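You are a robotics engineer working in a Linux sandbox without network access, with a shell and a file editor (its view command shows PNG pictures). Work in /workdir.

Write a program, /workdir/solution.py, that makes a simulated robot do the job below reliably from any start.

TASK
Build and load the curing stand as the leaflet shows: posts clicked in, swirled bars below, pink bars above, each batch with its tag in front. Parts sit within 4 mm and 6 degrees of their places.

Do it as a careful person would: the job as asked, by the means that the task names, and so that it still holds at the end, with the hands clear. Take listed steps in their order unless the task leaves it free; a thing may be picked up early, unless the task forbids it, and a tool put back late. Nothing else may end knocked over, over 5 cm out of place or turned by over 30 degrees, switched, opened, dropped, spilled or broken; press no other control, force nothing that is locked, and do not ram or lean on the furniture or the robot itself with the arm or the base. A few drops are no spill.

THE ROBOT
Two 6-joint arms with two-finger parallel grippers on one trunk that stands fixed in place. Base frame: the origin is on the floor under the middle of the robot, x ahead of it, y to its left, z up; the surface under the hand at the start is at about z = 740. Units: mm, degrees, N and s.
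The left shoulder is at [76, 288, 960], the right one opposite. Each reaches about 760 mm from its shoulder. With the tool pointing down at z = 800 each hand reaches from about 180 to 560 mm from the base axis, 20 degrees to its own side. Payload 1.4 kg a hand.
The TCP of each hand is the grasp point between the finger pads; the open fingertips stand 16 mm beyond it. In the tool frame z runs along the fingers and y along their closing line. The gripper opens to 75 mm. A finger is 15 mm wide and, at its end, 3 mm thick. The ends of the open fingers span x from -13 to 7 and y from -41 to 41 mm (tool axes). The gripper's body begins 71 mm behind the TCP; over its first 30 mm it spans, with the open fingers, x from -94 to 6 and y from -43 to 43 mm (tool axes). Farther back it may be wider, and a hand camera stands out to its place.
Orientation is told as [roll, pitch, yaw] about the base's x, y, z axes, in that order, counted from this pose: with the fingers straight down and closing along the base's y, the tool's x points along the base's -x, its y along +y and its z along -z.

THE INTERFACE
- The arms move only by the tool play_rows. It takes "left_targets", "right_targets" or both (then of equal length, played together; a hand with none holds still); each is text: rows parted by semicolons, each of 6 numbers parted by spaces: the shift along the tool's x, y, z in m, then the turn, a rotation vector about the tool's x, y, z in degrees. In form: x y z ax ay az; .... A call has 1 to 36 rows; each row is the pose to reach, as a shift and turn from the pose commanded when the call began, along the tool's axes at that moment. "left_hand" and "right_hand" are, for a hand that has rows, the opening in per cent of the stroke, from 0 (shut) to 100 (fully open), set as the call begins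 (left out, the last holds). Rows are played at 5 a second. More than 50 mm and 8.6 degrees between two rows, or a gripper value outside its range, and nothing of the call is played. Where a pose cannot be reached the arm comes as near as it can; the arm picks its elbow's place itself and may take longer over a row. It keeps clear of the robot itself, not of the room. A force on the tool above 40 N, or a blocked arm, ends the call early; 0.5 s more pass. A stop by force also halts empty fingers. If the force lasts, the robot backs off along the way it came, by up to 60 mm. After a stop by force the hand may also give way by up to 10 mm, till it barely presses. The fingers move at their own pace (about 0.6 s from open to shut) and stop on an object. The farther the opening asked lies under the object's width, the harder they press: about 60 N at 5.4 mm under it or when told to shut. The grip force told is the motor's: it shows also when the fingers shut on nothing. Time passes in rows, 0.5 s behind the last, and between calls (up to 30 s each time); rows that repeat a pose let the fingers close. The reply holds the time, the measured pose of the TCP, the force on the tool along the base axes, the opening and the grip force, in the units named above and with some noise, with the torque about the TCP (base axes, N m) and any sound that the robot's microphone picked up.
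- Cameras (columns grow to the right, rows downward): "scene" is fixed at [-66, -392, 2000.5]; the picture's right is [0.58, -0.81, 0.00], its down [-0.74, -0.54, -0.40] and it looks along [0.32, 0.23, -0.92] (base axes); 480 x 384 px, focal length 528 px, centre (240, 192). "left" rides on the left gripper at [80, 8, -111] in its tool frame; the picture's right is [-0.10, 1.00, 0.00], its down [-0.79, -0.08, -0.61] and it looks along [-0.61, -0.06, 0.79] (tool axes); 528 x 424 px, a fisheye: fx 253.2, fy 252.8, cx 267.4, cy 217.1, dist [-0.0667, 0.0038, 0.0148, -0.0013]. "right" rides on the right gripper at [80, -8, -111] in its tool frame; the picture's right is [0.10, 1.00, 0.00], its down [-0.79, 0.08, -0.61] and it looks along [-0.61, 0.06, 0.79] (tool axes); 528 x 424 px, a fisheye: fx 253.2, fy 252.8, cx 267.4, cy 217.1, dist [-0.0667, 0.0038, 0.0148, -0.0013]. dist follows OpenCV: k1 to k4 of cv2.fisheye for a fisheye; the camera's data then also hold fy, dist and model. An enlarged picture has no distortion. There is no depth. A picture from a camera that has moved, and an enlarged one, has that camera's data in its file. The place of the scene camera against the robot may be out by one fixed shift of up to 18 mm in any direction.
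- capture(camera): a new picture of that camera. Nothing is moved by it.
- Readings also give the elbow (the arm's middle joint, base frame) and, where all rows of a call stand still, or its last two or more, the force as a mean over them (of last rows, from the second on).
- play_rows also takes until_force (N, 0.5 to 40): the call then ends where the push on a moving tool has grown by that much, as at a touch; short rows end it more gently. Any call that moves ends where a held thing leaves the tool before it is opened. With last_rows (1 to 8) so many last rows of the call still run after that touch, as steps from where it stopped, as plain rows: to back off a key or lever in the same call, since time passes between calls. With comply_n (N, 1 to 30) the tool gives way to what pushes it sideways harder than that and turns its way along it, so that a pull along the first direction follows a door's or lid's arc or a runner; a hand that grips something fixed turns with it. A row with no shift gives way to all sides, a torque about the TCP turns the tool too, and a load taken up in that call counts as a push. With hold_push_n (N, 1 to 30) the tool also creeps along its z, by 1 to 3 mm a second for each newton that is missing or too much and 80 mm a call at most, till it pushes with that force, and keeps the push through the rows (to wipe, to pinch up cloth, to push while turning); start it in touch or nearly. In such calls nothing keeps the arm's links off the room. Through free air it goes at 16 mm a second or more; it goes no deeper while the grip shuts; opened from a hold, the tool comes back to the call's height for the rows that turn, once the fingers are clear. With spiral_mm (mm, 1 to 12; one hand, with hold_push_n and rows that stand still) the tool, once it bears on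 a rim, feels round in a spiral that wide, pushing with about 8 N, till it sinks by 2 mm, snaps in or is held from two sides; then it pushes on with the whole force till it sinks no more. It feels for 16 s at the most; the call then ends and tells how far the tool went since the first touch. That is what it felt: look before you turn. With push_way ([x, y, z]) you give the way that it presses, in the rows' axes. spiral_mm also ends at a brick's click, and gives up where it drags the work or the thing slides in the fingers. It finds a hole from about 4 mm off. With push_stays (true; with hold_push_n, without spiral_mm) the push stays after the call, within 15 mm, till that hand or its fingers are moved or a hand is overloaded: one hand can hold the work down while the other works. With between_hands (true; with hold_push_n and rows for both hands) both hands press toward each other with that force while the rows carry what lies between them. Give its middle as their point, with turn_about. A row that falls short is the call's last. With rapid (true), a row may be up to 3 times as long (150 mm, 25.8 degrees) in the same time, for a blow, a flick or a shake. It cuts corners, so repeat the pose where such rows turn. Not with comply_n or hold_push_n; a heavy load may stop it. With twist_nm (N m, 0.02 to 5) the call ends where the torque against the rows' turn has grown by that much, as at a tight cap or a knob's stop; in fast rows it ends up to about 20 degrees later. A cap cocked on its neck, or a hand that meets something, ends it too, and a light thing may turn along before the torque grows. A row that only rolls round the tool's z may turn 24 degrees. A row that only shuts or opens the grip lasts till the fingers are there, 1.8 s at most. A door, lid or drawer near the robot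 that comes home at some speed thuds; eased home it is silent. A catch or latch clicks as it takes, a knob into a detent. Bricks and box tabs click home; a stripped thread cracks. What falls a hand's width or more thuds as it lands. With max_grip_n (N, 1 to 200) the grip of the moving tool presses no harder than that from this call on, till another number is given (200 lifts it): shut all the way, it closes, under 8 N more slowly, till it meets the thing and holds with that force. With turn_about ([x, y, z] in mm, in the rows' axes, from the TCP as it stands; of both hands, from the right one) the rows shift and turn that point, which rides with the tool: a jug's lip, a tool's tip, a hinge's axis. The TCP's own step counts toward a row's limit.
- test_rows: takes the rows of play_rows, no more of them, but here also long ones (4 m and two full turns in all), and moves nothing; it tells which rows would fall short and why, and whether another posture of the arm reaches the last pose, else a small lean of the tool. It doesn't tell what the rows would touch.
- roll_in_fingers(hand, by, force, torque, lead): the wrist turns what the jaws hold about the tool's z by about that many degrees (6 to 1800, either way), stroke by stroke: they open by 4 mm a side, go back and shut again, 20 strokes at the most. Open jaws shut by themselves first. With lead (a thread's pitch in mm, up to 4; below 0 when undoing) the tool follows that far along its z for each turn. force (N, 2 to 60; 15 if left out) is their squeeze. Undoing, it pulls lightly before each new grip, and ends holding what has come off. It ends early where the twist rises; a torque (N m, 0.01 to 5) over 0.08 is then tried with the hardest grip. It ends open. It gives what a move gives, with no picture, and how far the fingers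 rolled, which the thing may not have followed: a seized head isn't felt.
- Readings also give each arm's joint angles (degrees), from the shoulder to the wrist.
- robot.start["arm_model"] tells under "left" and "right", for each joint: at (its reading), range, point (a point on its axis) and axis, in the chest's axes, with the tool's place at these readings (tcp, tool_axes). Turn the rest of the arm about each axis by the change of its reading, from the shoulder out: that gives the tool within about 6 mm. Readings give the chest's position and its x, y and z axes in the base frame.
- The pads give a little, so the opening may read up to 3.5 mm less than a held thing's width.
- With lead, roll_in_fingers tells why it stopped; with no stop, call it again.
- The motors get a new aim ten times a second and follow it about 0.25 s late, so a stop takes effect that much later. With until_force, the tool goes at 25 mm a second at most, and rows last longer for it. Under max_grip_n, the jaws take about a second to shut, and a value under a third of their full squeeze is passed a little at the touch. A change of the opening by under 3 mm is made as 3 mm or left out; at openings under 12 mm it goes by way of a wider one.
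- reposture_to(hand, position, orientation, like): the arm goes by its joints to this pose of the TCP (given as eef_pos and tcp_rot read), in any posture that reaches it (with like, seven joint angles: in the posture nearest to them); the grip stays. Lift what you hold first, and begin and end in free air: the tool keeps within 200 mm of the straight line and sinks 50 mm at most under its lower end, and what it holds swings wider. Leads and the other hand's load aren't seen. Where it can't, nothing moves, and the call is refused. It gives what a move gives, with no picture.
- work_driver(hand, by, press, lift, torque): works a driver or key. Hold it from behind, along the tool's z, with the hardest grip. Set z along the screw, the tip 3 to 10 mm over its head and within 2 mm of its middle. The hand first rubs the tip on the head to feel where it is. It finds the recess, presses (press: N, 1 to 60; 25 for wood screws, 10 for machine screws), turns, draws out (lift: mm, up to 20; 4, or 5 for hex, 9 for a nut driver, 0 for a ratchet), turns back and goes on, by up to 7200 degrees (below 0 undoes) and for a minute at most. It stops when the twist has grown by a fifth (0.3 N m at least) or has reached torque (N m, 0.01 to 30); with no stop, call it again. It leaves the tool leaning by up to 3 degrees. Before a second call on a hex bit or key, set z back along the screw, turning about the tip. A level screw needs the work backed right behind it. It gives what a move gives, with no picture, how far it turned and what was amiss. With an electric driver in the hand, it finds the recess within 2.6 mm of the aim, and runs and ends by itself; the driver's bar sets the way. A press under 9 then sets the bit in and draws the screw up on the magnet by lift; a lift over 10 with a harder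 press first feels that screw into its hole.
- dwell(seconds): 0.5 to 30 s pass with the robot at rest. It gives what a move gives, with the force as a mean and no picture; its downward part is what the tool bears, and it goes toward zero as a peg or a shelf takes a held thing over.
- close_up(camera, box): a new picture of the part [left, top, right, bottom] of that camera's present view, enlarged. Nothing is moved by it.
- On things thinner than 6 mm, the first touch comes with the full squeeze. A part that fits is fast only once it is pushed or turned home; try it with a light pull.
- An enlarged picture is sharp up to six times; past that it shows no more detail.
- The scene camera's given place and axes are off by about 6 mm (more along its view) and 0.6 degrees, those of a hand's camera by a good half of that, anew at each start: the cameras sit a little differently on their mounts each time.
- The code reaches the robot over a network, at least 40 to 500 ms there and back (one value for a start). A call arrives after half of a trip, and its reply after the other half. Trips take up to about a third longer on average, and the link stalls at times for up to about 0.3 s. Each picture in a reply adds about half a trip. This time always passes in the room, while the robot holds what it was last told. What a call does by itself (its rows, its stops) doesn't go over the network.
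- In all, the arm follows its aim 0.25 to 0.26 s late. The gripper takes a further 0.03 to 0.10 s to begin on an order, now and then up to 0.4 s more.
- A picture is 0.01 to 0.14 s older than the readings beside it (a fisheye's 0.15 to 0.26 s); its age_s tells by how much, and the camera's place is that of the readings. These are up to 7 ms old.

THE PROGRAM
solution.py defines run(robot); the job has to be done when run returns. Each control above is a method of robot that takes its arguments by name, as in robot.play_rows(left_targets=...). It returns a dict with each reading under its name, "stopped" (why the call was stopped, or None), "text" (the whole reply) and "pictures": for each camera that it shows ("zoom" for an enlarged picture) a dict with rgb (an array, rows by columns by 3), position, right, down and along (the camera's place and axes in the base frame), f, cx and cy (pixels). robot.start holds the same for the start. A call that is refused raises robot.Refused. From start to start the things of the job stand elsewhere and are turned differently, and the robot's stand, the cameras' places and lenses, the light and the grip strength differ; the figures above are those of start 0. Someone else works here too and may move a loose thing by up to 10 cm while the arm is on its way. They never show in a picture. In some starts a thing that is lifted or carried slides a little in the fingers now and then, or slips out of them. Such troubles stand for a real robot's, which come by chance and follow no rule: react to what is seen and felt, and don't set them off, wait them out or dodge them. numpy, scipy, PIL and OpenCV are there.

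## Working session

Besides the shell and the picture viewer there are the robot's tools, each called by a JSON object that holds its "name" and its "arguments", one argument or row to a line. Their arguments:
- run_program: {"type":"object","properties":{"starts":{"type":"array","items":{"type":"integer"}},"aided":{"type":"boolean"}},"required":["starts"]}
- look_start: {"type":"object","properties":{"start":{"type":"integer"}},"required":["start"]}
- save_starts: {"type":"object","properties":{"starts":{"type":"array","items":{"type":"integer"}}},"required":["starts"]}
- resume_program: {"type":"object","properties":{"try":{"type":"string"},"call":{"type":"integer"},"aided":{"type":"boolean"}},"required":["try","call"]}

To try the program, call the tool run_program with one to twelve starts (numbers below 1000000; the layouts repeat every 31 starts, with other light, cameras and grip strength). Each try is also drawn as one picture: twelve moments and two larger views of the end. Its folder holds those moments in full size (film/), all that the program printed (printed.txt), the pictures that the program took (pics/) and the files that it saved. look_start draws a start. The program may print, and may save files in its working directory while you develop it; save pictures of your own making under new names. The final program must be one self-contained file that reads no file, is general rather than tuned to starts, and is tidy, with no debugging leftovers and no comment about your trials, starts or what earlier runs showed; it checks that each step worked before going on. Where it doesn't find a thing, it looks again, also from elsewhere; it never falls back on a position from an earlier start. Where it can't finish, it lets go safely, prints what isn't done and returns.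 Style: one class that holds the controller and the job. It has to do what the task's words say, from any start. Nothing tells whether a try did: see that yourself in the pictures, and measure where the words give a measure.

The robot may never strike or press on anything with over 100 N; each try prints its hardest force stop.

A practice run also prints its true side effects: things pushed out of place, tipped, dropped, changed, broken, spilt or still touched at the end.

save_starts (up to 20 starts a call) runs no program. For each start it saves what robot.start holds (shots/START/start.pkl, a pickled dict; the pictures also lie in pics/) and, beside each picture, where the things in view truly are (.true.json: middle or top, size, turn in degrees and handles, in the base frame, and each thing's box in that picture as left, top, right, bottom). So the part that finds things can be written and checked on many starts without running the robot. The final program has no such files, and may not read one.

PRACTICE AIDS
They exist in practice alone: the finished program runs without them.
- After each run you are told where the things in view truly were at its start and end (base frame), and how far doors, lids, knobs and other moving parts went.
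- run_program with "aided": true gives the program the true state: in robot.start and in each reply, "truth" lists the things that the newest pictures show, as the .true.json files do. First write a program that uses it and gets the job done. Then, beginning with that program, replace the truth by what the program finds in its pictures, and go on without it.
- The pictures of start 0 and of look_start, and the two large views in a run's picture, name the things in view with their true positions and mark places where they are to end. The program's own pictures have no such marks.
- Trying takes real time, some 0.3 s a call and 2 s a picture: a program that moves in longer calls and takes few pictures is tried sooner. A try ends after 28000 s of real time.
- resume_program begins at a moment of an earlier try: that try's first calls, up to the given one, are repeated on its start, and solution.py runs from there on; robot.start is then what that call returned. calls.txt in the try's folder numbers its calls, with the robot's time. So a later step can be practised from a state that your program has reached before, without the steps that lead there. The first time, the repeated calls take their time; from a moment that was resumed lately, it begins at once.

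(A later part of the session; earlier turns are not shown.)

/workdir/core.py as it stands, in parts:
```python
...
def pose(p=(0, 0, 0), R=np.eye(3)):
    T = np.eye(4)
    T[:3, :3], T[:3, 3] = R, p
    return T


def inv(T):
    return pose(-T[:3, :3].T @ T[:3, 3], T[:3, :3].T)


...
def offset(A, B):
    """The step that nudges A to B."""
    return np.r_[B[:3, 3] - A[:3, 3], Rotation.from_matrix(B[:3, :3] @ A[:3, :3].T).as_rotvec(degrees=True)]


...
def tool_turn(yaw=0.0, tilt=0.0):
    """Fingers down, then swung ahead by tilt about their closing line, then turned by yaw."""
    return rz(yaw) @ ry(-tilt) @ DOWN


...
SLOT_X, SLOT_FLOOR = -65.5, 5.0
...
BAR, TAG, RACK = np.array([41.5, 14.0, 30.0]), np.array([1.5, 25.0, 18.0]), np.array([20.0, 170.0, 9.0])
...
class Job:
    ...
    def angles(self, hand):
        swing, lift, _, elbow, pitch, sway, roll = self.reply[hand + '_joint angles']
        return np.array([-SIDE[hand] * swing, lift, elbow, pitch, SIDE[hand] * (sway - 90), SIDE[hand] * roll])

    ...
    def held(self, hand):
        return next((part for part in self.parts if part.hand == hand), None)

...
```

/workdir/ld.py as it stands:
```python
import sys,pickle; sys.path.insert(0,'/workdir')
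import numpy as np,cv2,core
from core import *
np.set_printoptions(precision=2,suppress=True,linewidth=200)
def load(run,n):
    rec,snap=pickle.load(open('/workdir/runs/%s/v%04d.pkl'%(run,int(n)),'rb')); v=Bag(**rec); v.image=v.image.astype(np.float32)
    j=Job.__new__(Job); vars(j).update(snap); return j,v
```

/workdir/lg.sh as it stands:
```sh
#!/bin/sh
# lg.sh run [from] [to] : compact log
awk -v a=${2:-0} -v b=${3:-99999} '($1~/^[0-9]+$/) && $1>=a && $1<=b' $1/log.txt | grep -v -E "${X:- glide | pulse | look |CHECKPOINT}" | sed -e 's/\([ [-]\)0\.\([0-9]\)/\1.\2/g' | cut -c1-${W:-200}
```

View /workdir/v/m.jpg

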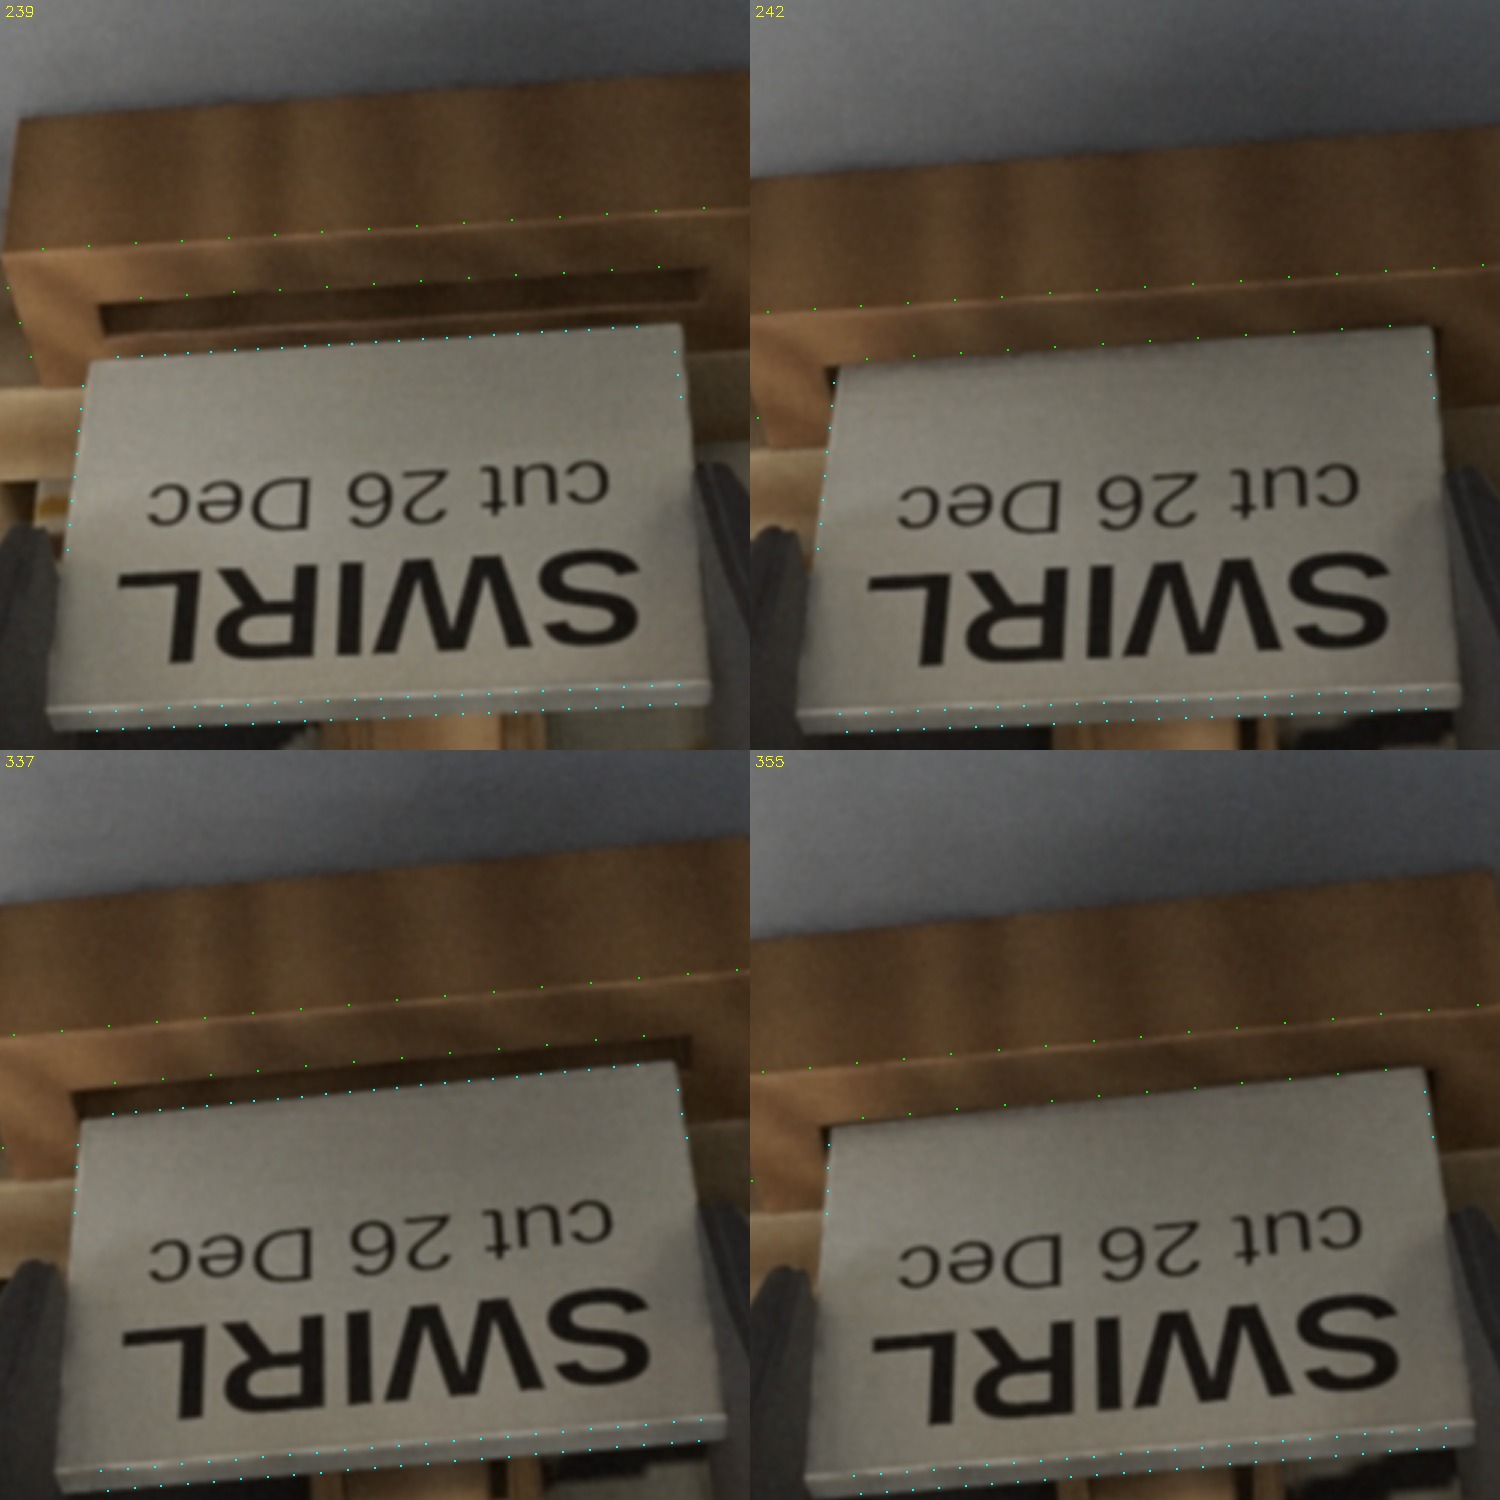

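```bash
cd /workdir && cat > t136.py <<'EOF'
from ld import *
import glob
run=sys.argv[1]
for f in sorted(glob.glob('runs/%s/z*.png'%run)):
    n=int(f[-8:-4])
    if not int(sys.argv[2])<=n<=int(sys.argv[3]): continue
    j,v=load(run,n); p=j.held(v.hand); base=j.bottom if p.kind!='rose tag' else j.green
    g=inv(v.tool)@v.partT; mouth=v.under@pose((SLOT_X,0,SLOT_FLOOR+TAG[2]+12))
    G=inv(pose(R=tool_turn(0,20)))
    m=offset(np.eye(4),inv(mouth)@v.partT@pose((0,0,-18))@pose((0,0,0))); m[2]+=18
    print(n,'grip',offset(inv(j.task.grasp),g),'foot',m,'q',j.angles(v.hand),j.reply[v.hand+'_wrist_force'])
EOF
python3 t136.py 049_start136 230 370;  sh lg.sh runs/049_start136 310 360 | cut -c1-130 | grep -v trim
```

```text
233 grip [ 0.85  0.82  0.49 -1.42  0.26  1.27] foot [ 0.66 -3.63  4.18 -0.66 -0.67 -0.38] q [-52.7  44.2  84.3  34.9  11.9  53. ] [-2.4, 2.6, -1.4]
239 grip [ 0.86  0.82  0.49 -1.5   0.33  1.39] foot [ 1.49 -2.08  4.34 -0.22 -0.83 -0.17] q [-52.7  44.2  84.3  35.1  12.3  53.2] [0.6, -1.8, -0.4]
242 grip [ 1.15  0.9   0.42 -1.94  1.54  1.48] foot [-0.46  0.08 -0.85  0.73  0.93 -0.12] q [-52.7  45.   84.4  35.1  12.3  53.2] [-3.7, 4.5, 4.3]
245 grip [ 1.41  0.98 -0.41 -1.69 -0.18  1.34] foot [ 0.24 -0.7   2.01  0.21 -1.07 -0.07] q [-52.7  44.5  84.3  35.2  12.3  53.2] [3.2, -4.0, -3.4]
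257 grip [ 1.41  0.91 -0.38 -1.61 -0.21  1.3 ] foot [ 1.44 -1.61  3.07 -1.02  0.16  0.03] q [-51.9  44.5  84.   35.2  10.5  52.8] [-1.4, 1.3, -0.5]
260 grip [ 1.29  0.7  -1.23 -0.13  0.52  0.45] foot [ 0.02 -0.9  -0.21 -2.28  1.29  0.35] q [-51.9  45.2  84.   35.1  10.4  52.8] [-6.6, 8.1, 3.3]
263 grip [ 1.16  0.73 -1.43  0.25 -0.92  0.26] foot [ 1.48 -2.05  2.74 -2.96 -0.45  0.43] q [-51.8  44.6  83.9  35.2  10.4  52.8] [2.6, -3.4, -2.3]
272 grip [ 1.18  0.72 -1.41  0.27 -0.84  0.3 ] foot [ 2.55 -2.62  6.84 -0.94 -0.39 -0.  ] q [-52.4  46.2  80.1  39.2  11.6  52.6] [1.1, -0.9, -1.1]
275 grip [ 1.15  0.79 -1.41  0.36 -0.95  0.26] foot [ 2.19 -2.11  5.28 -0.9  -0.4  -0.02] q [-52.5  46.4  80.1  39.1  11.7  52.6] [-0.7, 1.2, 1.0]
294 grip [ 1.19  0.8  -1.38  0.43 -0.82  0.27] foot [ 0.42 -2.28  3.56 -0.96  0.14 -0.15] q [-52.4  46.6  80.2  39.2  11.3  52.6] [-0.8, -0.3, 0.7]
299 grip [ 1.15  0.79 -1.41  0.5  -0.91  0.25] foot [ 0.45 -2.31  3.69 -1.03  0.05 -0.15] q [-52.4  46.6  80.2  39.2  11.3  52.6] [0.8, -0.6, -0.5]
307 grip [ 1.16  0.83 -1.39  0.67 -0.91  0.31] foot [ 1.36 -1.85  3.92 -1.02 -0.16 -0.18] q [-52.4  46.6  80.1  39.2  11.6  52.6] [-1.5, 1.8, -0.6]
314 grip [ 1.33  0.88 -1.43  1.   -0.05  0.59] foot [-0.62 -0.71 -0.13 -0.94  1.24 -0.61] q [-52.4  47.2  80.1  39.2  11.4  52.6] [-5.7, 7.5, 4.3]
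317 grip [ 1.05  0.58 -1.91  1.18 -1.26  0.55] foot [-0.29 -0.74  0.32 -1.11 -0.04 -0.68] q [-52.3  47.   80.   39.3  11.4  52.5] [2.4, -4.0, -3.7]
330 grip [ 1.2   0.83 -1.6   0.97 -1.02  0.46] foot [ 3.4  -1.23  3.75 -0.32 -0.25  0.23] q [-52.5  47.7  78.1  41.1  12.2  53.2] [-0.2, 1.1, 0.1]
334 grip [ 1.21  0.75 -1.6   0.94 -0.99  0.39] foot [ 1.88 -1.31  3.71 -0.38  0.16  0.25] q [-52.5  47.6  78.1  41.3  11.9  53.2] [-0.7, 0.7, -0.3]
337 grip [ 1.2   0.76 -1.62  0.88 -0.98  0.36] foot [ 1.26 -0.6   1.19 -0.05  0.43  0.34] q [-52.5  48.1  78.1  41.2  11.9  53.2] [-4.7, 6.8, 4.0]
340 grip [ 0.46  0.62 -0.5   1.01 -0.31  0.36] foot [ 3.05 -1.64  2.92 -0.49  0.84  0.23] q [-52.4  47.6  78.   41.3  11.9  53.1] [2.9, -4.4, -2.7]
346 grip [ 0.48  0.65 -0.47  1.03 -0.26  0.35] foot [ 0.91 -2.79  7.12 -0.36 -0.79  0.11] q [-53.3  46.4  79.5  40.4  13.5  53.7] [-1.5, 1.5, -0.2]
352 grip [ 0.48  0.64 -0.47  1.02 -0.24  0.36] foot [ 0.51 -1.03  2.38 -0.39  0.29  0.12] q [-52.9  47.   79.5  40.3  12.5  53.4] [-0.6, 1.6, -1.3]
355 grip [ 0.73  0.73 -0.5   0.72  0.88  0.51] foot [-0.74  0.03 -0.61  0.23  1.67  0.12] q [-52.9  47.5  79.5  40.2  12.5  53.4] [-4.6, 6.6, 3.3]
358 grip [ 0.89  0.74 -1.11  0.93 -0.52  0.34] foot [ 0.34 -1.26  3.21 -0.36 -0.11  0.19] q [-52.8  46.9  79.4  40.3  12.5  53.4] [2.1, -3.8, -3.6]
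363 grip [ 0.85  0.72 -1.11  0.99 -0.68  0.34] foot [ 1.27 -1.11  3.61 -0.36 -0.42  0.21] q [-52.8  47.   79.4  40.2  12.7  53.4] [-3.8, 5.3, -0.4]
366 grip [ 0.86  0.65 -1.1   0.82 -0.66  0.3 ] foot [ 0.64 -0.33  0.81  0.09 -0.16  0.34] q [-52.8  47.5  79.4  40.2  12.7  53.4] [-3.9, 6.0, 4.2]
369 grip [ 0.34  0.56 -0.34  1.07 -0.16  0.26] foot [ 2.66 -1.36  2.28 -0.4   0.06  0.27] q [-52.8  46.9  79.3  40.3  12.7  53.4] [2.6, -4.2, -2.2]
313 484 grip swirl tag [-.09 -.07 -.44 -.94 .41 .10] .89
314 484 close [-.08 .12 .42 .71 .44 -.48] [-.39 .30 -1.12] 1.00
314 484 in [-.63 -.17 -1.30 -.87 1.19 -.63] seen [-.22 -.42 -.14 -.97 1.23 -.61] [-5.7 7.5 4.3]
316 487 grip swirl tag [.28 -.29 -.26 -.46 -1.36 .11] .93
317 487 close [-.03 -.00 .67 .29 .14 -.11] [.47 -.07 .25] 1.00
317 487 miss [1.41 .18 3.4 .72 -.19 .72]
329 501 grip swirl tag [-.08 .03 -.53 -.01 .42 .09] .90
330 501 close [.03 .22 .20 .17 -.17 .07] [.02 .13 -.02] 1.00
330 501 miss [-1.47 -.49 .23 -.08 -.05 -.23]
333 504 grip swirl tag [-.00 -.24 -.18 -.23 .03 .08] .91
334 504 close [-.00 .16 .18 .24 -.00 -.01] [.14 .18 -.01] 1.00
334 504 miss [.07 -.40 .24 -.02 -.47 -.24]
336 506 grip swirl tag [-.07 -.15 -.17 -.19 .33 .05] .91
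337 506 close [.07 .15 .19 .24 -.32 -.00] [.23 1.04 -1.30] 1.00
337 506 in [1.66 .42 -.07 .04 .47 .34] seen [1.41 -.56 1.18 -.05 .43 .34] [-4.7 6.8 4.0]
339 508 grip swirl tag [-.15 -.20 .11 -.46 .68 .05] .91
340 508 close [.01 .11 .25 .31 -.00 -.09] [.06 .31 .18] .98
340 508 miss [-2.82 .10 .90 .11 -1.11 -.19]
345 514 grip swirl tag [-.06 .01 -.23 -.25 .29 .05] .93
346 514 close [.06 .02 .20 .23 -.25 -.04] [.16 .31 -.11] .96
346 514 miss [.52 -.04 -3.1 -.06 .48 -.13]
351 519 grip swirl tag [-.10 -.03 -.16 -.24 .43 .05] .94
352 519 close [.10 .02 .16 .25 -.41 -.06] [.12 .20 .09] .97
352 519 miss [-.32 -.24 1.55 -.01 -.58 -.11]
354 521 grip swirl tag [-.23 .06 -.11 .26 1.02 -.01] .85
355 521 close [-.02 .02 .06 .04 .10 -.02] [.05 .70 -1.50] 1.00
355 521 in [-.15 .61 -2.11 .28 1.68 .11] seen [-.21 -.05 -.62 .19 1.67 .12] [-4.6 6.6 3.3]
357 523 grip swirl tag [.18 -.11 -.28 -.39 -.88 .07] .92
358 523 close [.12 .10 .19 .18 -.53 .03] [.18 .18 .17] .99
358 523 miss [.81 .24 .77 -.04 -.20 -.19]
```

```bash
cd /workdir && wc -l parts/*.py && cat parts/a_geometry.py parts/b_models.py
```

```text
   133 parts/a_geometry.py
   335 parts/b_models.py
   439 parts/c_seeing.py
   252 parts/d_moving.py
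   149 parts/e_job.py
   521 parts/f_job.py
  1829 total
"""Builds and loads the soap curing stand in the leaflet's order.

The hand cameras fit outline models of the parts.  A Kalman filter learns from these fits how far
each arm truly is from its readings, and every part is steered to its seat by sight.
Units are mm, degrees and N; poses are 4 x 4 matrices in the base frame.
"""
import re
from collections import Counter
from contextlib import suppress
from functools import lru_cache
from itertools import islice, product
from types import SimpleNamespace as Bag

import cv2
import numpy as np
from scipy.spatial.transform import Rotation

TABLE = 740.0
SIDE = {'left': 1, 'right': -1}
DOWN = np.diag([-1.0, 1.0, -1.0])
JOINT_LOW, JOINT_HIGH = np.array([-120, -60, 30, -86, -84, -115]), np.array([120, 110, 165, 86, 84, 115])


# ---------------------------------------------------------------- poses and arm geometry

def rx(a):
    c, s = np.cos(np.radians(a)), np.sin(np.radians(a))
    return np.array([[1, 0, 0], [0, c, -s], [0, s, c]])


def ry(a):
    c, s = np.cos(np.radians(a)), np.sin(np.radians(a))
    return np.array([[c, 0, s], [0, 1, 0], [-s, 0, c]])


def rz(a):
    c, s = np.cos(np.radians(a)), np.sin(np.radians(a))
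    return np.array([[c, -s, 0], [s, c, 0], [0, 0, 1]])


def pose(p=(0, 0, 0), R=np.eye(3)):
    T = np.eye(4)
    T[:3, :3], T[:3, 3] = R, p
    return T


def inv(T):
    return pose(-T[:3, :3].T @ T[:3, 3], T[:3, :3].T)


def apply(T, points):
    return np.asarray(points, float) @ T[:3, :3].T + T[:3, 3]


def nudged(T, step):
    """T shifted, and turned about its own origin, by a step given in the outer frame's axes."""
    return pose(T[:3, 3] + step[:3], Rotation.from_rotvec(step[3:], degrees=True).as_matrix() @ T[:3, :3])


def offset(A, B):
    """The step that nudges A to B."""
    return np.r_[B[:3, 3] - A[:3, 3], Rotation.from_matrix(B[:3, :3] @ A[:3, :3].T).as_rotvec(degrees=True)]


def riding(arm):
    """The matrix that turns a body's step into the step of a point at arm from its origin."""
    rows = np.eye(6)
    rows[:3, 3:] = np.radians(np.cross(arm, np.eye(3)))
    return rows


def raised(T, height):
    return pose((0, 0, height)) @ T


def heading(T):
    return np.degrees(np.arctan2(T[1, 0], T[0, 0]))


def unit(v):
    return v / (np.linalg.norm(v, axis=-1, keepdims=True) + 1e-12)


def tool_turn(yaw=0.0, tilt=0.0):
    """Fingers down, then swung ahead by tilt about their closing line, then turned by yaw."""
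    return rz(yaw) @ ry(-tilt) @ DOWN


def shoulder(hand):
    return np.array([60.0, 300.0 * SIDE[hand], 960.0])


def chain(hand, q):
    """The tool's pose and the Jacobian (mm and degrees per degree) at the six joint angles q."""
    A = rz(q[0])
    B = A @ ry(q[1])
    C = B @ ry(q[2] - 90)
    D = C @ ry(q[3] - 90)
    R = D @ rx(q[4]) @ rz(q[5]) @ DOWN
    links = [shoulder(hand), A @ [20, 0, 0], B @ [0, 0, 264], C @ [245, 0, 60], D @ [0, 0, -74], np.zeros(3)]
    points = np.cumsum(links, 0)
    tcp = points[-1] + R @ [44, 0, 166.3]
    axes = np.array([A[:, 2], A[:, 1], A[:, 1], A[:, 1], D[:, 0], -R[:, 2]])
    return pose(tcp, R), np.c_[np.radians(np.cross(axes, tcp - points)), axes].T


def joints(hand, T, least_bend=0.0):
    """The joint angles that bring the tool to T, or as near as an arm with that bend at the elbow comes."""
    R = T[:3, :3]
    wrist = T[:3, 3] - R @ [44, 0, 166.3] - shoulder(hand)
    swing = np.degrees(np.arctan2(wrist[1], wrist[0]))
    M = rz(-swing) @ R @ DOWN
    pitch = np.degrees(np.arctan2(M[0, 2], M[2, 2]))
    v = rz(-swing) @ wrist + ry(pitch) @ [0, 0, 74] - [20, 0, 0]
    upper, fore = 264.0, np.hypot(245, 60)
    bend = np.arccos(np.clip((v[0] ** 2 + v[2] ** 2 - upper ** 2 - fore ** 2) / (2 * upper * fore), -1, 1))
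    bend = max(bend, np.radians(least_bend))
    lift = np.degrees(np.arctan2(v[0], v[2]) - np.arctan2(fore * np.sin(bend), upper + fore * np.cos(bend)))
    elbow = np.degrees(bend + np.arctan2(60, 245))
    return np.array([swing, lift, elbow, pitch + 180 - lift - elbow,
                     np.degrees(np.arcsin(-M[1, 2])), np.degrees(np.arctan2(M[1, 0], M[1, 1]))])


def friction(q):
    """Degrees by which each joint trails its command; the shoulder's share grows with its load."""
    reach = 20 + 264 * np.sin(np.radians(q[1])) + 252 * np.sin(np.radians(q[1] + q[2] - 14))
    return np.array([0.36, 0.25 + 0.0026 * reach, 0.9, 0.78, 0.68, 0.6])


def joint_margin(q):
    """Degrees left to the nearest end of a joint's useful range; those of a nearly straight elbow count half."""
    return min(((q - JOINT_LOW) / [1, 1, 2, 1, 1, 1]).min(), (JOINT_HIGH - q).min())


# ---------------------------------------------------------------- shapes of the parts

# Weights under which an outline is a step down from inside to outside: for red, green, blue and for a step of any colour.
WOOD, DARK_WOOD, PINK = (1.2, 0.3, -1.0, 0), (1.0, -0.9, -0.6, 0), (1.0, -2.0, 1.0, 0.35)
BRIGHT, DARK, ANY = (0.4, 0.4, 0.2, 0), (-0.4, -0.4, -0.2, 0), (0, 0, 0, 1.0)

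# A shelf's origin is under the middle of its frame; y runs along it and the tag holder is at -x.
SHELF_TOP, POCKET_FLOOR = 17.0, 8.0
POCKETS = 48.0 * (np.arange(6) - 2.5)
HOLES = [(44.0 * i, 156.0 * j) for i in (1, -1) for j in (1, -1)]
SLOT_X, SLOT_FLOOR = -65.5, 5.0
# Bars, tags and the rack have their origin in the middle; half sizes:
BAR, TAG, RACK = np.array([41.5, 14.0, 30.0]), np.array([1.5, 25.0, 18.0]), np.array([20.0, 170.0, 9.0])
RACK_POSTS, RACK_TAGS = (-75.0, -25.0, 25.0, 75.0), (-135.0, 135.0)
# A post's origin is the middle of its lower shoulder.
POST_RADIUS, POST_BODY, PEG_RADIUS, TIP_RADIUS, PEG_UP, PEG_DOWN = 8.0, 86.0, 4.0, 3.4, 23.5, 11.0


def inside(points, T, boxes, grow=0.0):
    """Which points lie in one of the boxes of a body at T."""
    local = apply(inv(T), points)[:, None]
    return ((local > boxes[:, 0] - grow) & (local < boxes[:, 1] + grow)).all(2).any(1)


def solids(bodies):
    """The boxes of bodies, each given as (pose, boxes), by their middles, axes and half sizes."""
    rows = [(apply(T, (low + high) / 2), T[:3, :3], (high - low) / 2) for T, boxes in bodies for low, high in boxes]
    return tuple(map(np.array, zip(*rows)))


def gap(points, obstacles, enough=20.0):
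    """How far the points stay from the solids; below zero inside one."""
    middles, axes, halves = obstacles
    span = np.einsum('nij,nj->ni', np.abs(axes), halves) + enough
    near = ((middles + span > points.min(0)) & (middles - span < points.max(0))).all(1)
    if not near.any():
        return enough
    points = points[points[:, 2] < (middles + span)[near, 2].max()]
    beyond = np.abs((points - middles[near, None]) @ axes[near]) - halves[near, None]
    return np.maximum(np.maximum(beyond[..., 0], beyond[..., 1]), beyond[..., 2]).min(initial=enough)


def lattice(low, high, step):
    axes = [np.linspace(a, b, int(np.ceil((b - a) / step)) + 1) for a, b in zip(low, high)]
    return np.stack(np.meshgrid(*axes, indexing='ij'), -1).reshape(-1, 3)


def skin(low, high, step):
    points = lattice(low, high, step)
    return points[(np.isclose(points, low) | np.isclose(points, high)).any(1)]


def line(a, b, outward, colour, step=4.0):
    """Outline samples, a row each: point, tangent, outward direction, colour weights."""
    a, b = np.array(a, float), np.array(b, float)
    n = max(1, round(np.linalg.norm(b - a) / step))
    points = a + ((np.arange(n) + 0.5) / n)[:, None] * (b - a)
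    return np.c_[points, np.tile(np.r_[unit(b - a), outward, colour], (n, 1))]


def arc(centre, radius, angles, sense, colour):
    out = np.c_[np.cos(np.radians(angles)), np.sin(np.radians(angles)), 0 * angles]
    return np.c_[centre + radius * out, np.cross([0, 0, 1], out), sense * out, np.tile(colour, (len(out), 1))]


def shelf_outline(green):
    top, rows = SHELF_TOP, []
    for s in (-1, 1):
        rows += [line((57, 2 * s, top), (57, 168 * s, top), (1, 0, 0), WOOD),
                 line((-57, 36 * s, top), (-57, 168 * s, top), (-1, 0, 0), WOOD),
                 line((-72, 33 * s, top), (-59, 33 * s, top), (0, s, 0), WOOD),
                 line((-74, 0, top), (-74, 31 * s, top), (-1, 0, 0), WOOD),
                 line((SLOT_X + 2.15 * s, -24, top), (SLOT_X + 2.15 * s, 24, top), (-s, 0, 0), WOOD)]
        for a, b in ((-54, -34), (34, 54)) if green else ((-54, 54),):
            rows.append(line((a, 170 * s, top), (b, 170 * s, top), (0, s, 0), WOOD))
        if not green:
            rows.append(line((-41, 136 * s, top), (41, 136 * s, top), (0, -s, 0), WOOD))
        for y in POCKETS:
            rows.append(line((44 * s, y - 13, top), (44 * s, y + 13, top), (-s, 0, 0), WOOD))
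            rows += [line((23 * s + 6 * t, y - 10, 8), (23 * s + 6 * t, y + 10, 8), (t, 0, 0), WOOD) for t in (-1, 1)]
        for k, (a, b) in product(range(-2, 3), ((-41, -33), (-12, 12), (33, 41))):
            rows.append(line((a, 48 * k + 8 * s, 16.7), (b, 48 * k + 8 * s, 16.7), (0, s, 0), WOOD))
    rows += [arc((x, y, top), 4.8 if green else 4.4, np.arange(0.0, 360, 20), -1, WOOD) for x, y in HOLES]
    return np.vstack(rows)


def box_outline(half, eye, colour, crease, step, inset):
    """The edges of a box that show from eye, inset for their rounding; a crease steps down from the top to the side."""
    rows = []
    for along, si, sj in product(range(3), (-1, 1), (-1, 1)):
        i, j = [k for k in range(3) if k != along]
        ni, nj, t = si * np.eye(3)[i], sj * np.eye(3)[j], np.eye(3)[along]
        middle = (ni + nj) * (half - inset)
        facing = unit(eye - middle) @ np.c_[ni, nj]
        spacing = step / max(np.linalg.norm(np.cross(t, unit(eye - middle))), 0.15)
        ends = middle - t * max(half[along] - 2, 0.5), middle + t * max(half[along] - 2, 0.5)
        if facing.min() < 0 < facing.max():
            rows.append(line(*ends, ni + nj, colour, spacing))
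        elif facing.min() > 0.1 and crease is not None and j == 2:
            rows.append(line(*ends, ni - nj, crease, spacing))
    return np.vstack(rows)


def post_outline(eye):
    """Both shoulders, the sides, the flat end of the lower peg and the round end of the upper one."""
    toward, ball = np.degrees(np.arctan2(eye[1], eye[0])), np.array([0, 0, POST_BODY + PEG_UP - TIP_RADIUS])
    rows = [arc((0, 0, z), radius, toward + np.arange(-60.0, 61, 10), 1, ANY) for z, radius in ((0, POST_RADIUS), (-PEG_DOWN, PEG_RADIUS))]
    for s in (-1, 1):
        rows.append(arc((0, 0, POST_BODY), POST_RADIUS, toward + s * np.arange(130.0, 149, 3), 1, DARK))
        for radius, a, b in ((POST_RADIUS, 2, POST_BODY - 2), (PEG_RADIUS, -PEG_DOWN, -PEG_DOWN + 5), (TIP_RADIUS, POST_BODY + 6, ball[2])):
            out = rz(toward + s * np.degrees(np.arccos(min(1.0, radius / np.hypot(*eye[:2])))))[:, 0]
            rows.append(line(radius * out + [0, 0, a], radius * out + [0, 0, b], out, ANY, 2.5))
    facing = rz(toward) @ ry(np.degrees(np.arccos(unit(eye - ball)[2])))
    return np.vstack(rows + [placed(pose(ball, facing), arc(0, TIP_RADIUS, np.arange(120.0, 241, 7.5), 1, DARK))])


def finger_outline(opening):
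    rows, y = [], opening / 2
    for s in (-1, 1):
        rows += [line((6.0, s * (y + 2.45), 12), (6.3, s * (y + 6.5), -12), (0, s, 0), DARK, 1.5),
                 line((7.0, s * (y + 9.5), -22), (7.0, s * (y + 17.9), -42), (0, s, 0), DARK, 2),
                 line((-14.6, s * y, 6), (-30.4, s * y, -18), (0, -s, 0), DARK, 1.5),
                 line((4.4, s * (y + 0.7), 16), (4.4, s * (y + 2.0), 16), (0, 0, 1), DARK, 0.25)]
    return np.vstack(rows)


def hand_boxes(opening):
    """The gripper and its camera as boxes (low corner, high corner) in the tool frame."""
    steps = ((16, 0, -16, 4.5), (0, -16, -28, 7), (-16, -38, -45, 16), (-38, -50, -65, 22), (-50, -70, -94, 22))
    boxes = [((back, min(s * opening / 2, s * (opening / 2 + thick)), rear),
              (7, max(s * opening / 2, s * (opening / 2 + thick)), front))
             for front, rear, back, thick in steps for s in (-1, 1)]
    return np.array(boxes + [((-94, -45, -220), (7, 45, -60))], float)


@lru_cache(maxsize=64)
def hand_points(opening):
    """Points on the skin of the gripper, its camera and the wrist, in the tool frame."""
    points = [skin((-94, -45, -100), (7, 45, -66), 15), skin((-80, -36, -230), (-8, 36, -110), 40),
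              skin((66, -24, -130), (98, 24, -101), 13), skin((10, -15, -140), (60, 15, -110), 15)]
    for z, s in product((16, 8, 0, -10, -20, -30, -40, -50, -58), (-1, 1)):
        back = np.interp(-z, (-16, 38, 53, 58), (-9, -45, -70, -94))
        thick = np.interp(-z, (-16, 14, 50), (2.5, 6.8, 24.5))
        points += [lattice((back, s * y, z), (4.5 if z > 12 else 7, s * y, z), 10) for y in (opening / 2, opening / 2 + thick)]
    return np.vstack(points)


PAD = np.array([-5.0, 0.0, 6.0])        # the middle of the finger pads in the tool frame
# The trunk and the shoulders, which the arms keep out of by their readings.
TRUNK_FRONT = 165.0
ROBOT = solids([(np.eye(4), np.array([((-300, -440, 0), (TRUNK_FRONT, 440, 857)), ((-50, 230, 856), (126, 370, 1060)),
                                      ((-50, -370, 856), (126, -230, 1060))], float))])
SHELF_BOXES = np.array(
    [((50.5 * s - 6.5, -136, 0), (50.5 * s + 6.5, 136, 17)) for s in (-1, 1)]
    + [((-57, 153 * s - 17, 0), (57, 153 * s + 17, 17)) for s in (-1, 1)]
    + [((23 * s - 6, -136, 0), (23 * s + 6, 136, 8)) for s in (-1, 1)]
    + [((-44, 48 * k - 8, 8), (44, 48 * k + 8, 16.7)) for k in range(-2, 3)] + [((-74, -33, 0), (-57, 33, 17))], float)
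SHELF_OUTLINE = {'bottom shelf': shelf_outline(False), 'green shelf': shelf_outline(True)}
BOXES = {'bottom shelf': SHELF_BOXES, 'green shelf': SHELF_BOXES, 'rack': np.array([(-RACK, RACK)]),
         'swirled bar': np.array([(-BAR, BAR)]), 'pink bar': np.array([(-BAR, BAR)]),
         'swirl tag': np.array([(-TAG, TAG)]), 'rose tag': np.array([(-TAG, TAG)]),
         'post': np.array([((-7, -7, 0), (7, 7, POST_BODY)), ((-3, -3, -PEG_DOWN), (3, 3, POST_BODY + PEG_UP))], float)}
# For finding a way a post counts as thick up to its tip, so that it cannot slip between the hand's points.
HULLS = {**BOXES, 'post': np.array([((-7.5, -7.5, 0), (7.5, 7.5, POST_BODY + PEG_UP))])}


def intrusion(points, berth):
    """How far ahead points at the trunk's front have to go to keep a berth from it."""
    x, y, z = points.T
    near = (x > TRUNK_FRONT - 7) & (np.abs(y) < 445) & (z < 866)
    return TRUNK_FRONT + berth - x[near].min(initial=TRUNK_FRONT + berth)


def outline(kind, eye, enlarged=False):
    """The outline samples of a part as seen from eye, both in its own frame; a tag's crease shows only when enlarged."""
    if kind in SHELF_OUTLINE:
        return SHELF_OUTLINE[kind]
    if kind == 'post':
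        return post_outline(eye)
    crease = ANY if enlarged else None
    return box_outline(BOXES[kind][0, 1], eye, *{
        'rack': (DARK_WOOD, None, 4, 0.15), 'pink bar': (PINK, BRIGHT, 3, 0.25), 'swirled bar': (ANY, ANY, 3, 0.3),
        'rose tag': (PINK, crease, 2, 0.15), 'swirl tag': (ANY, crease, 2, 0.15)}[kind])


def crosses(points, eye, boxes, grow, start=0.0):
    """Which sight lines from the points to the eye run through a box, from start mm along them on."""
    way = eye - points
    length = np.linalg.norm(way, axis=1)
    way = way / length[:, None]
    way[np.abs(way) < 1e-9] = 1e-9
    hit = np.zeros(len(points), bool)
    for low, high in boxes:
        a, b = (low - grow - points) / way, (high + grow - points) / way
        enter, leave = np.minimum(a, b).max(1), np.maximum(a, b).min(1)
        hit |= (enter < leave) & (leave > start) & (enter < length)
    return hit


# ---------------------------------------------------------------- pictures

def project(lens, X):
    """Pixels of points given in the camera's frame."""
    x, y, z = X[..., 0], X[..., 1], X[..., 2]
    if lens.get('model') == 'fisheye':
        radius = np.hypot(x, y) + 1e-9
        angle = np.arctan2(radius, z)
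        scale = angle * np.polyval(np.r_[lens['dist'][::-1], 1.0], angle ** 2) / radius
    else:
        scale = 1 / np.maximum(z, 1e-3)
    return np.stack([lens['cx'] + lens['f'] * x * scale, lens['cy'] + lens.get('fy', lens['f']) * y * scale], -1) - 0.5


def sample(image, pixels):
    pixels = np.clip(pixels, -1, 2000).astype(np.float32)
    return cv2.remap(image, pixels[..., 0], pixels[..., 1], cv2.INTER_LINEAR, borderMode=cv2.BORDER_REPLICATE)


def pixels_of(view, points):
    return project(view.lens, apply(inv(view.tool @ view.mount), points))


def in_picture(view, points):
    X = apply(inv(view.tool @ view.mount), points)
    uv = project(view.lens, X)
    height, width = view.image.shape[:2]
    return (uv > 3).all(1) & (uv < [width - 4, height - 4]).all(1) & (unit(X)[:, 2] > np.cos(np.radians(61)))


def edge_steps(view, rows, reach):
    """Scans across each outline sample (base frame), reach pixels either way at every half pixel.

    Returns the colour steps met, and how each sample's place on its scan changes with its place in space."""
    X = rows[:, :3]
    uv = pixels_of(view, X)
    slope = np.stack([pixels_of(view, X + d) - uv for d in 0.01 * np.eye(3)], 1) / 0.01
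    tangent = unit(np.einsum('nk,nkp->np', rows[:, 3:6], slope))
    normal = np.c_[-tangent[:, 1], tangent[:, 0]]
    normal *= np.where(np.einsum('nk,nkp,np->n', rows[:, 6:9], slope, normal) < 0, -1, 1)[:, None]
    across = uv[:, None] + np.arange(-reach - 1, reach + 1.01, 0.5)[None, :, None] * normal[:, None]
    profile = sum(sample(view.image, across + k * tangent[:, None]) for k in (-1, 0, 1)) / 3
    drop = profile[:, :-2] - profile[:, 2:]
    any_step = np.sqrt((drop ** 2).mean(2) + 1.5 * (drop[..., 0] - drop[..., 2]) ** 2)
    return np.einsum('nsc,nc->ns', np.dstack([drop, any_step]), rows[:, 9:]), np.einsum('nkp,np->nk', slope, normal)


def peaks(steps):
    inner = steps[:, 1:-1]
    return np.where((inner >= steps[:, :-2]) & (inner >= steps[:, 2:]), np.maximum(inner, 0), 0)


def nearest_edges(steps):
    """How many pixels each sample lies outside its edge, and a weight for that finding."""
    peak, n = peaks(steps), np.arange(len(steps))
    reach = (peak.shape[1] - 1) / 4
    s = np.linspace(-reach, reach, peak.shape[1])
    best = np.argmax(np.sqrt(peak) * np.exp(-0.4 * (s / reach) ** 2), 1)
    before, here, after = (steps[n, best + k] for k in range(3))
    error = -s[best] - 0.5 * np.clip(0.5 * (before - after) / np.minimum(before - 2 * here + after, -1e-6), -1, 1)
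    return error, np.clip((peak[n, best] - 3) / 6, 0, 1) / (1 + (3 * error / reach) ** 2)


def consensus(steps, J, cov):
    """The change, of those that cov allows, which lays most samples on edges; J gives pixels per change."""
    steps, J = steps[::len(J) // 300 + 1], J[::len(J) // 300 + 1]
    peak = peaks(steps)
    peak = np.pad(peak / (peak + 10), ((0, 0), (8, 8))).astype(np.float32)
    chance, root, n = np.random.default_rng(0), np.linalg.cholesky(cov), np.arange(len(J))
    best = np.zeros((1, len(cov)))
    for scale, blur, count in ((1.5, 5, 1500), (0.5, 4, 60), (0.25, 3, 40), (0.1, 2, 30), (0.04, 1.5, 20)):
        s = np.arange(-12, 13)
        merit = np.max([np.roll(peak, k, 1) * w for k, w in zip(s, np.exp(-0.5 * (s / blur) ** 2))], 0)
        trials = np.r_[best, best.repeat(count, 0) + scale * chance.standard_normal((count * len(best), len(cov)))]
        place = np.clip(np.round(2 * trials @ (J @ root).T).astype(int) + peak.shape[1] // 2, 0, peak.shape[1] - 1)
        score = merit[n, place].mean(1) - 0.002 * (trials ** 2).sum(1)
        best = trials[np.argsort(-score)[:16]]
    return root @ best[0]


def improvement(steps, J, prior, so_far):
    """One robust Gauss-Newton step, and the covariance that it leaves."""
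    error, weight = nearest_edges(steps)
    cov = np.linalg.inv(prior + J.T @ (J * weight[:, None]))
    return -cov @ (prior @ so_far + J.T @ (weight * error)), cov


def borne_out(steps):
    """How well each sample has an edge within about a pixel, from 0 to 1."""
    peak = peaks(steps)
    s = (np.arange(peak.shape[1]) - peak.shape[1] // 2) / 2
    return (np.clip((peak - 3) / 6, 0, 1) * np.clip(2 - np.abs(s), 0, 1)).max(1)


def lever(points, origin, gradient):
    """The gradient with respect to a step (shift and turn) of the body that carries the points."""
    return np.c_[gradient, np.radians(np.cross(points - origin, gradient))]


def placed(T, rows):
    R = T[:3, :3].T
    return np.c_[apply(T, rows[:, :3]), rows[:, 3:6] @ R, rows[:, 6:9] @ R, rows[:, 9:]]


def softened(rgb):
    return cv2.GaussianBlur(rgb.astype(np.float32), (0, 0), 0.6)


def white_balance(rgb):
    """The gains under which the grey of table and floor reads 128."""
    dots = softened(rgb)[::4, ::4].reshape(-1, 3)
    dots = dots[(dots.mean(1) > 75) & (dots.max(1) < 250)]
    grey = np.median(dots, 0)
    for _ in range(3):
        tint = np.ptp(np.log(np.maximum(dots, 1) / grey), axis=1)
        grey = np.median(dots[tint < np.median(tint)], 0)
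    return (128 / grey).astype(np.float32)


def unlike_table(colours):
    """From 0 for the table's plain grey to 1 for what is coloured, dark or white."""
    light = colours.mean(-1)
    return np.clip(np.max([np.ptp(colours, axis=-1) / (0.12 * light.clip(20)) - 0.5, (85 - light) / 20, (light - 185) / 20], 0), 0, 1)


def soap_kind(colours):
    """Which soap has a top face of these colours, if any."""
    if len(colours) < 20:
        return None
    if (colours @ PINK[:3] > 0.07 * colours.mean(1)).mean() > 0.6:
        return 'pink bar'
    if (colours @ [1, 0, -1] > 20).mean() > 0.35 and colours.mean(1).std() > 18:
        return 'swirled bar'
    return None
```

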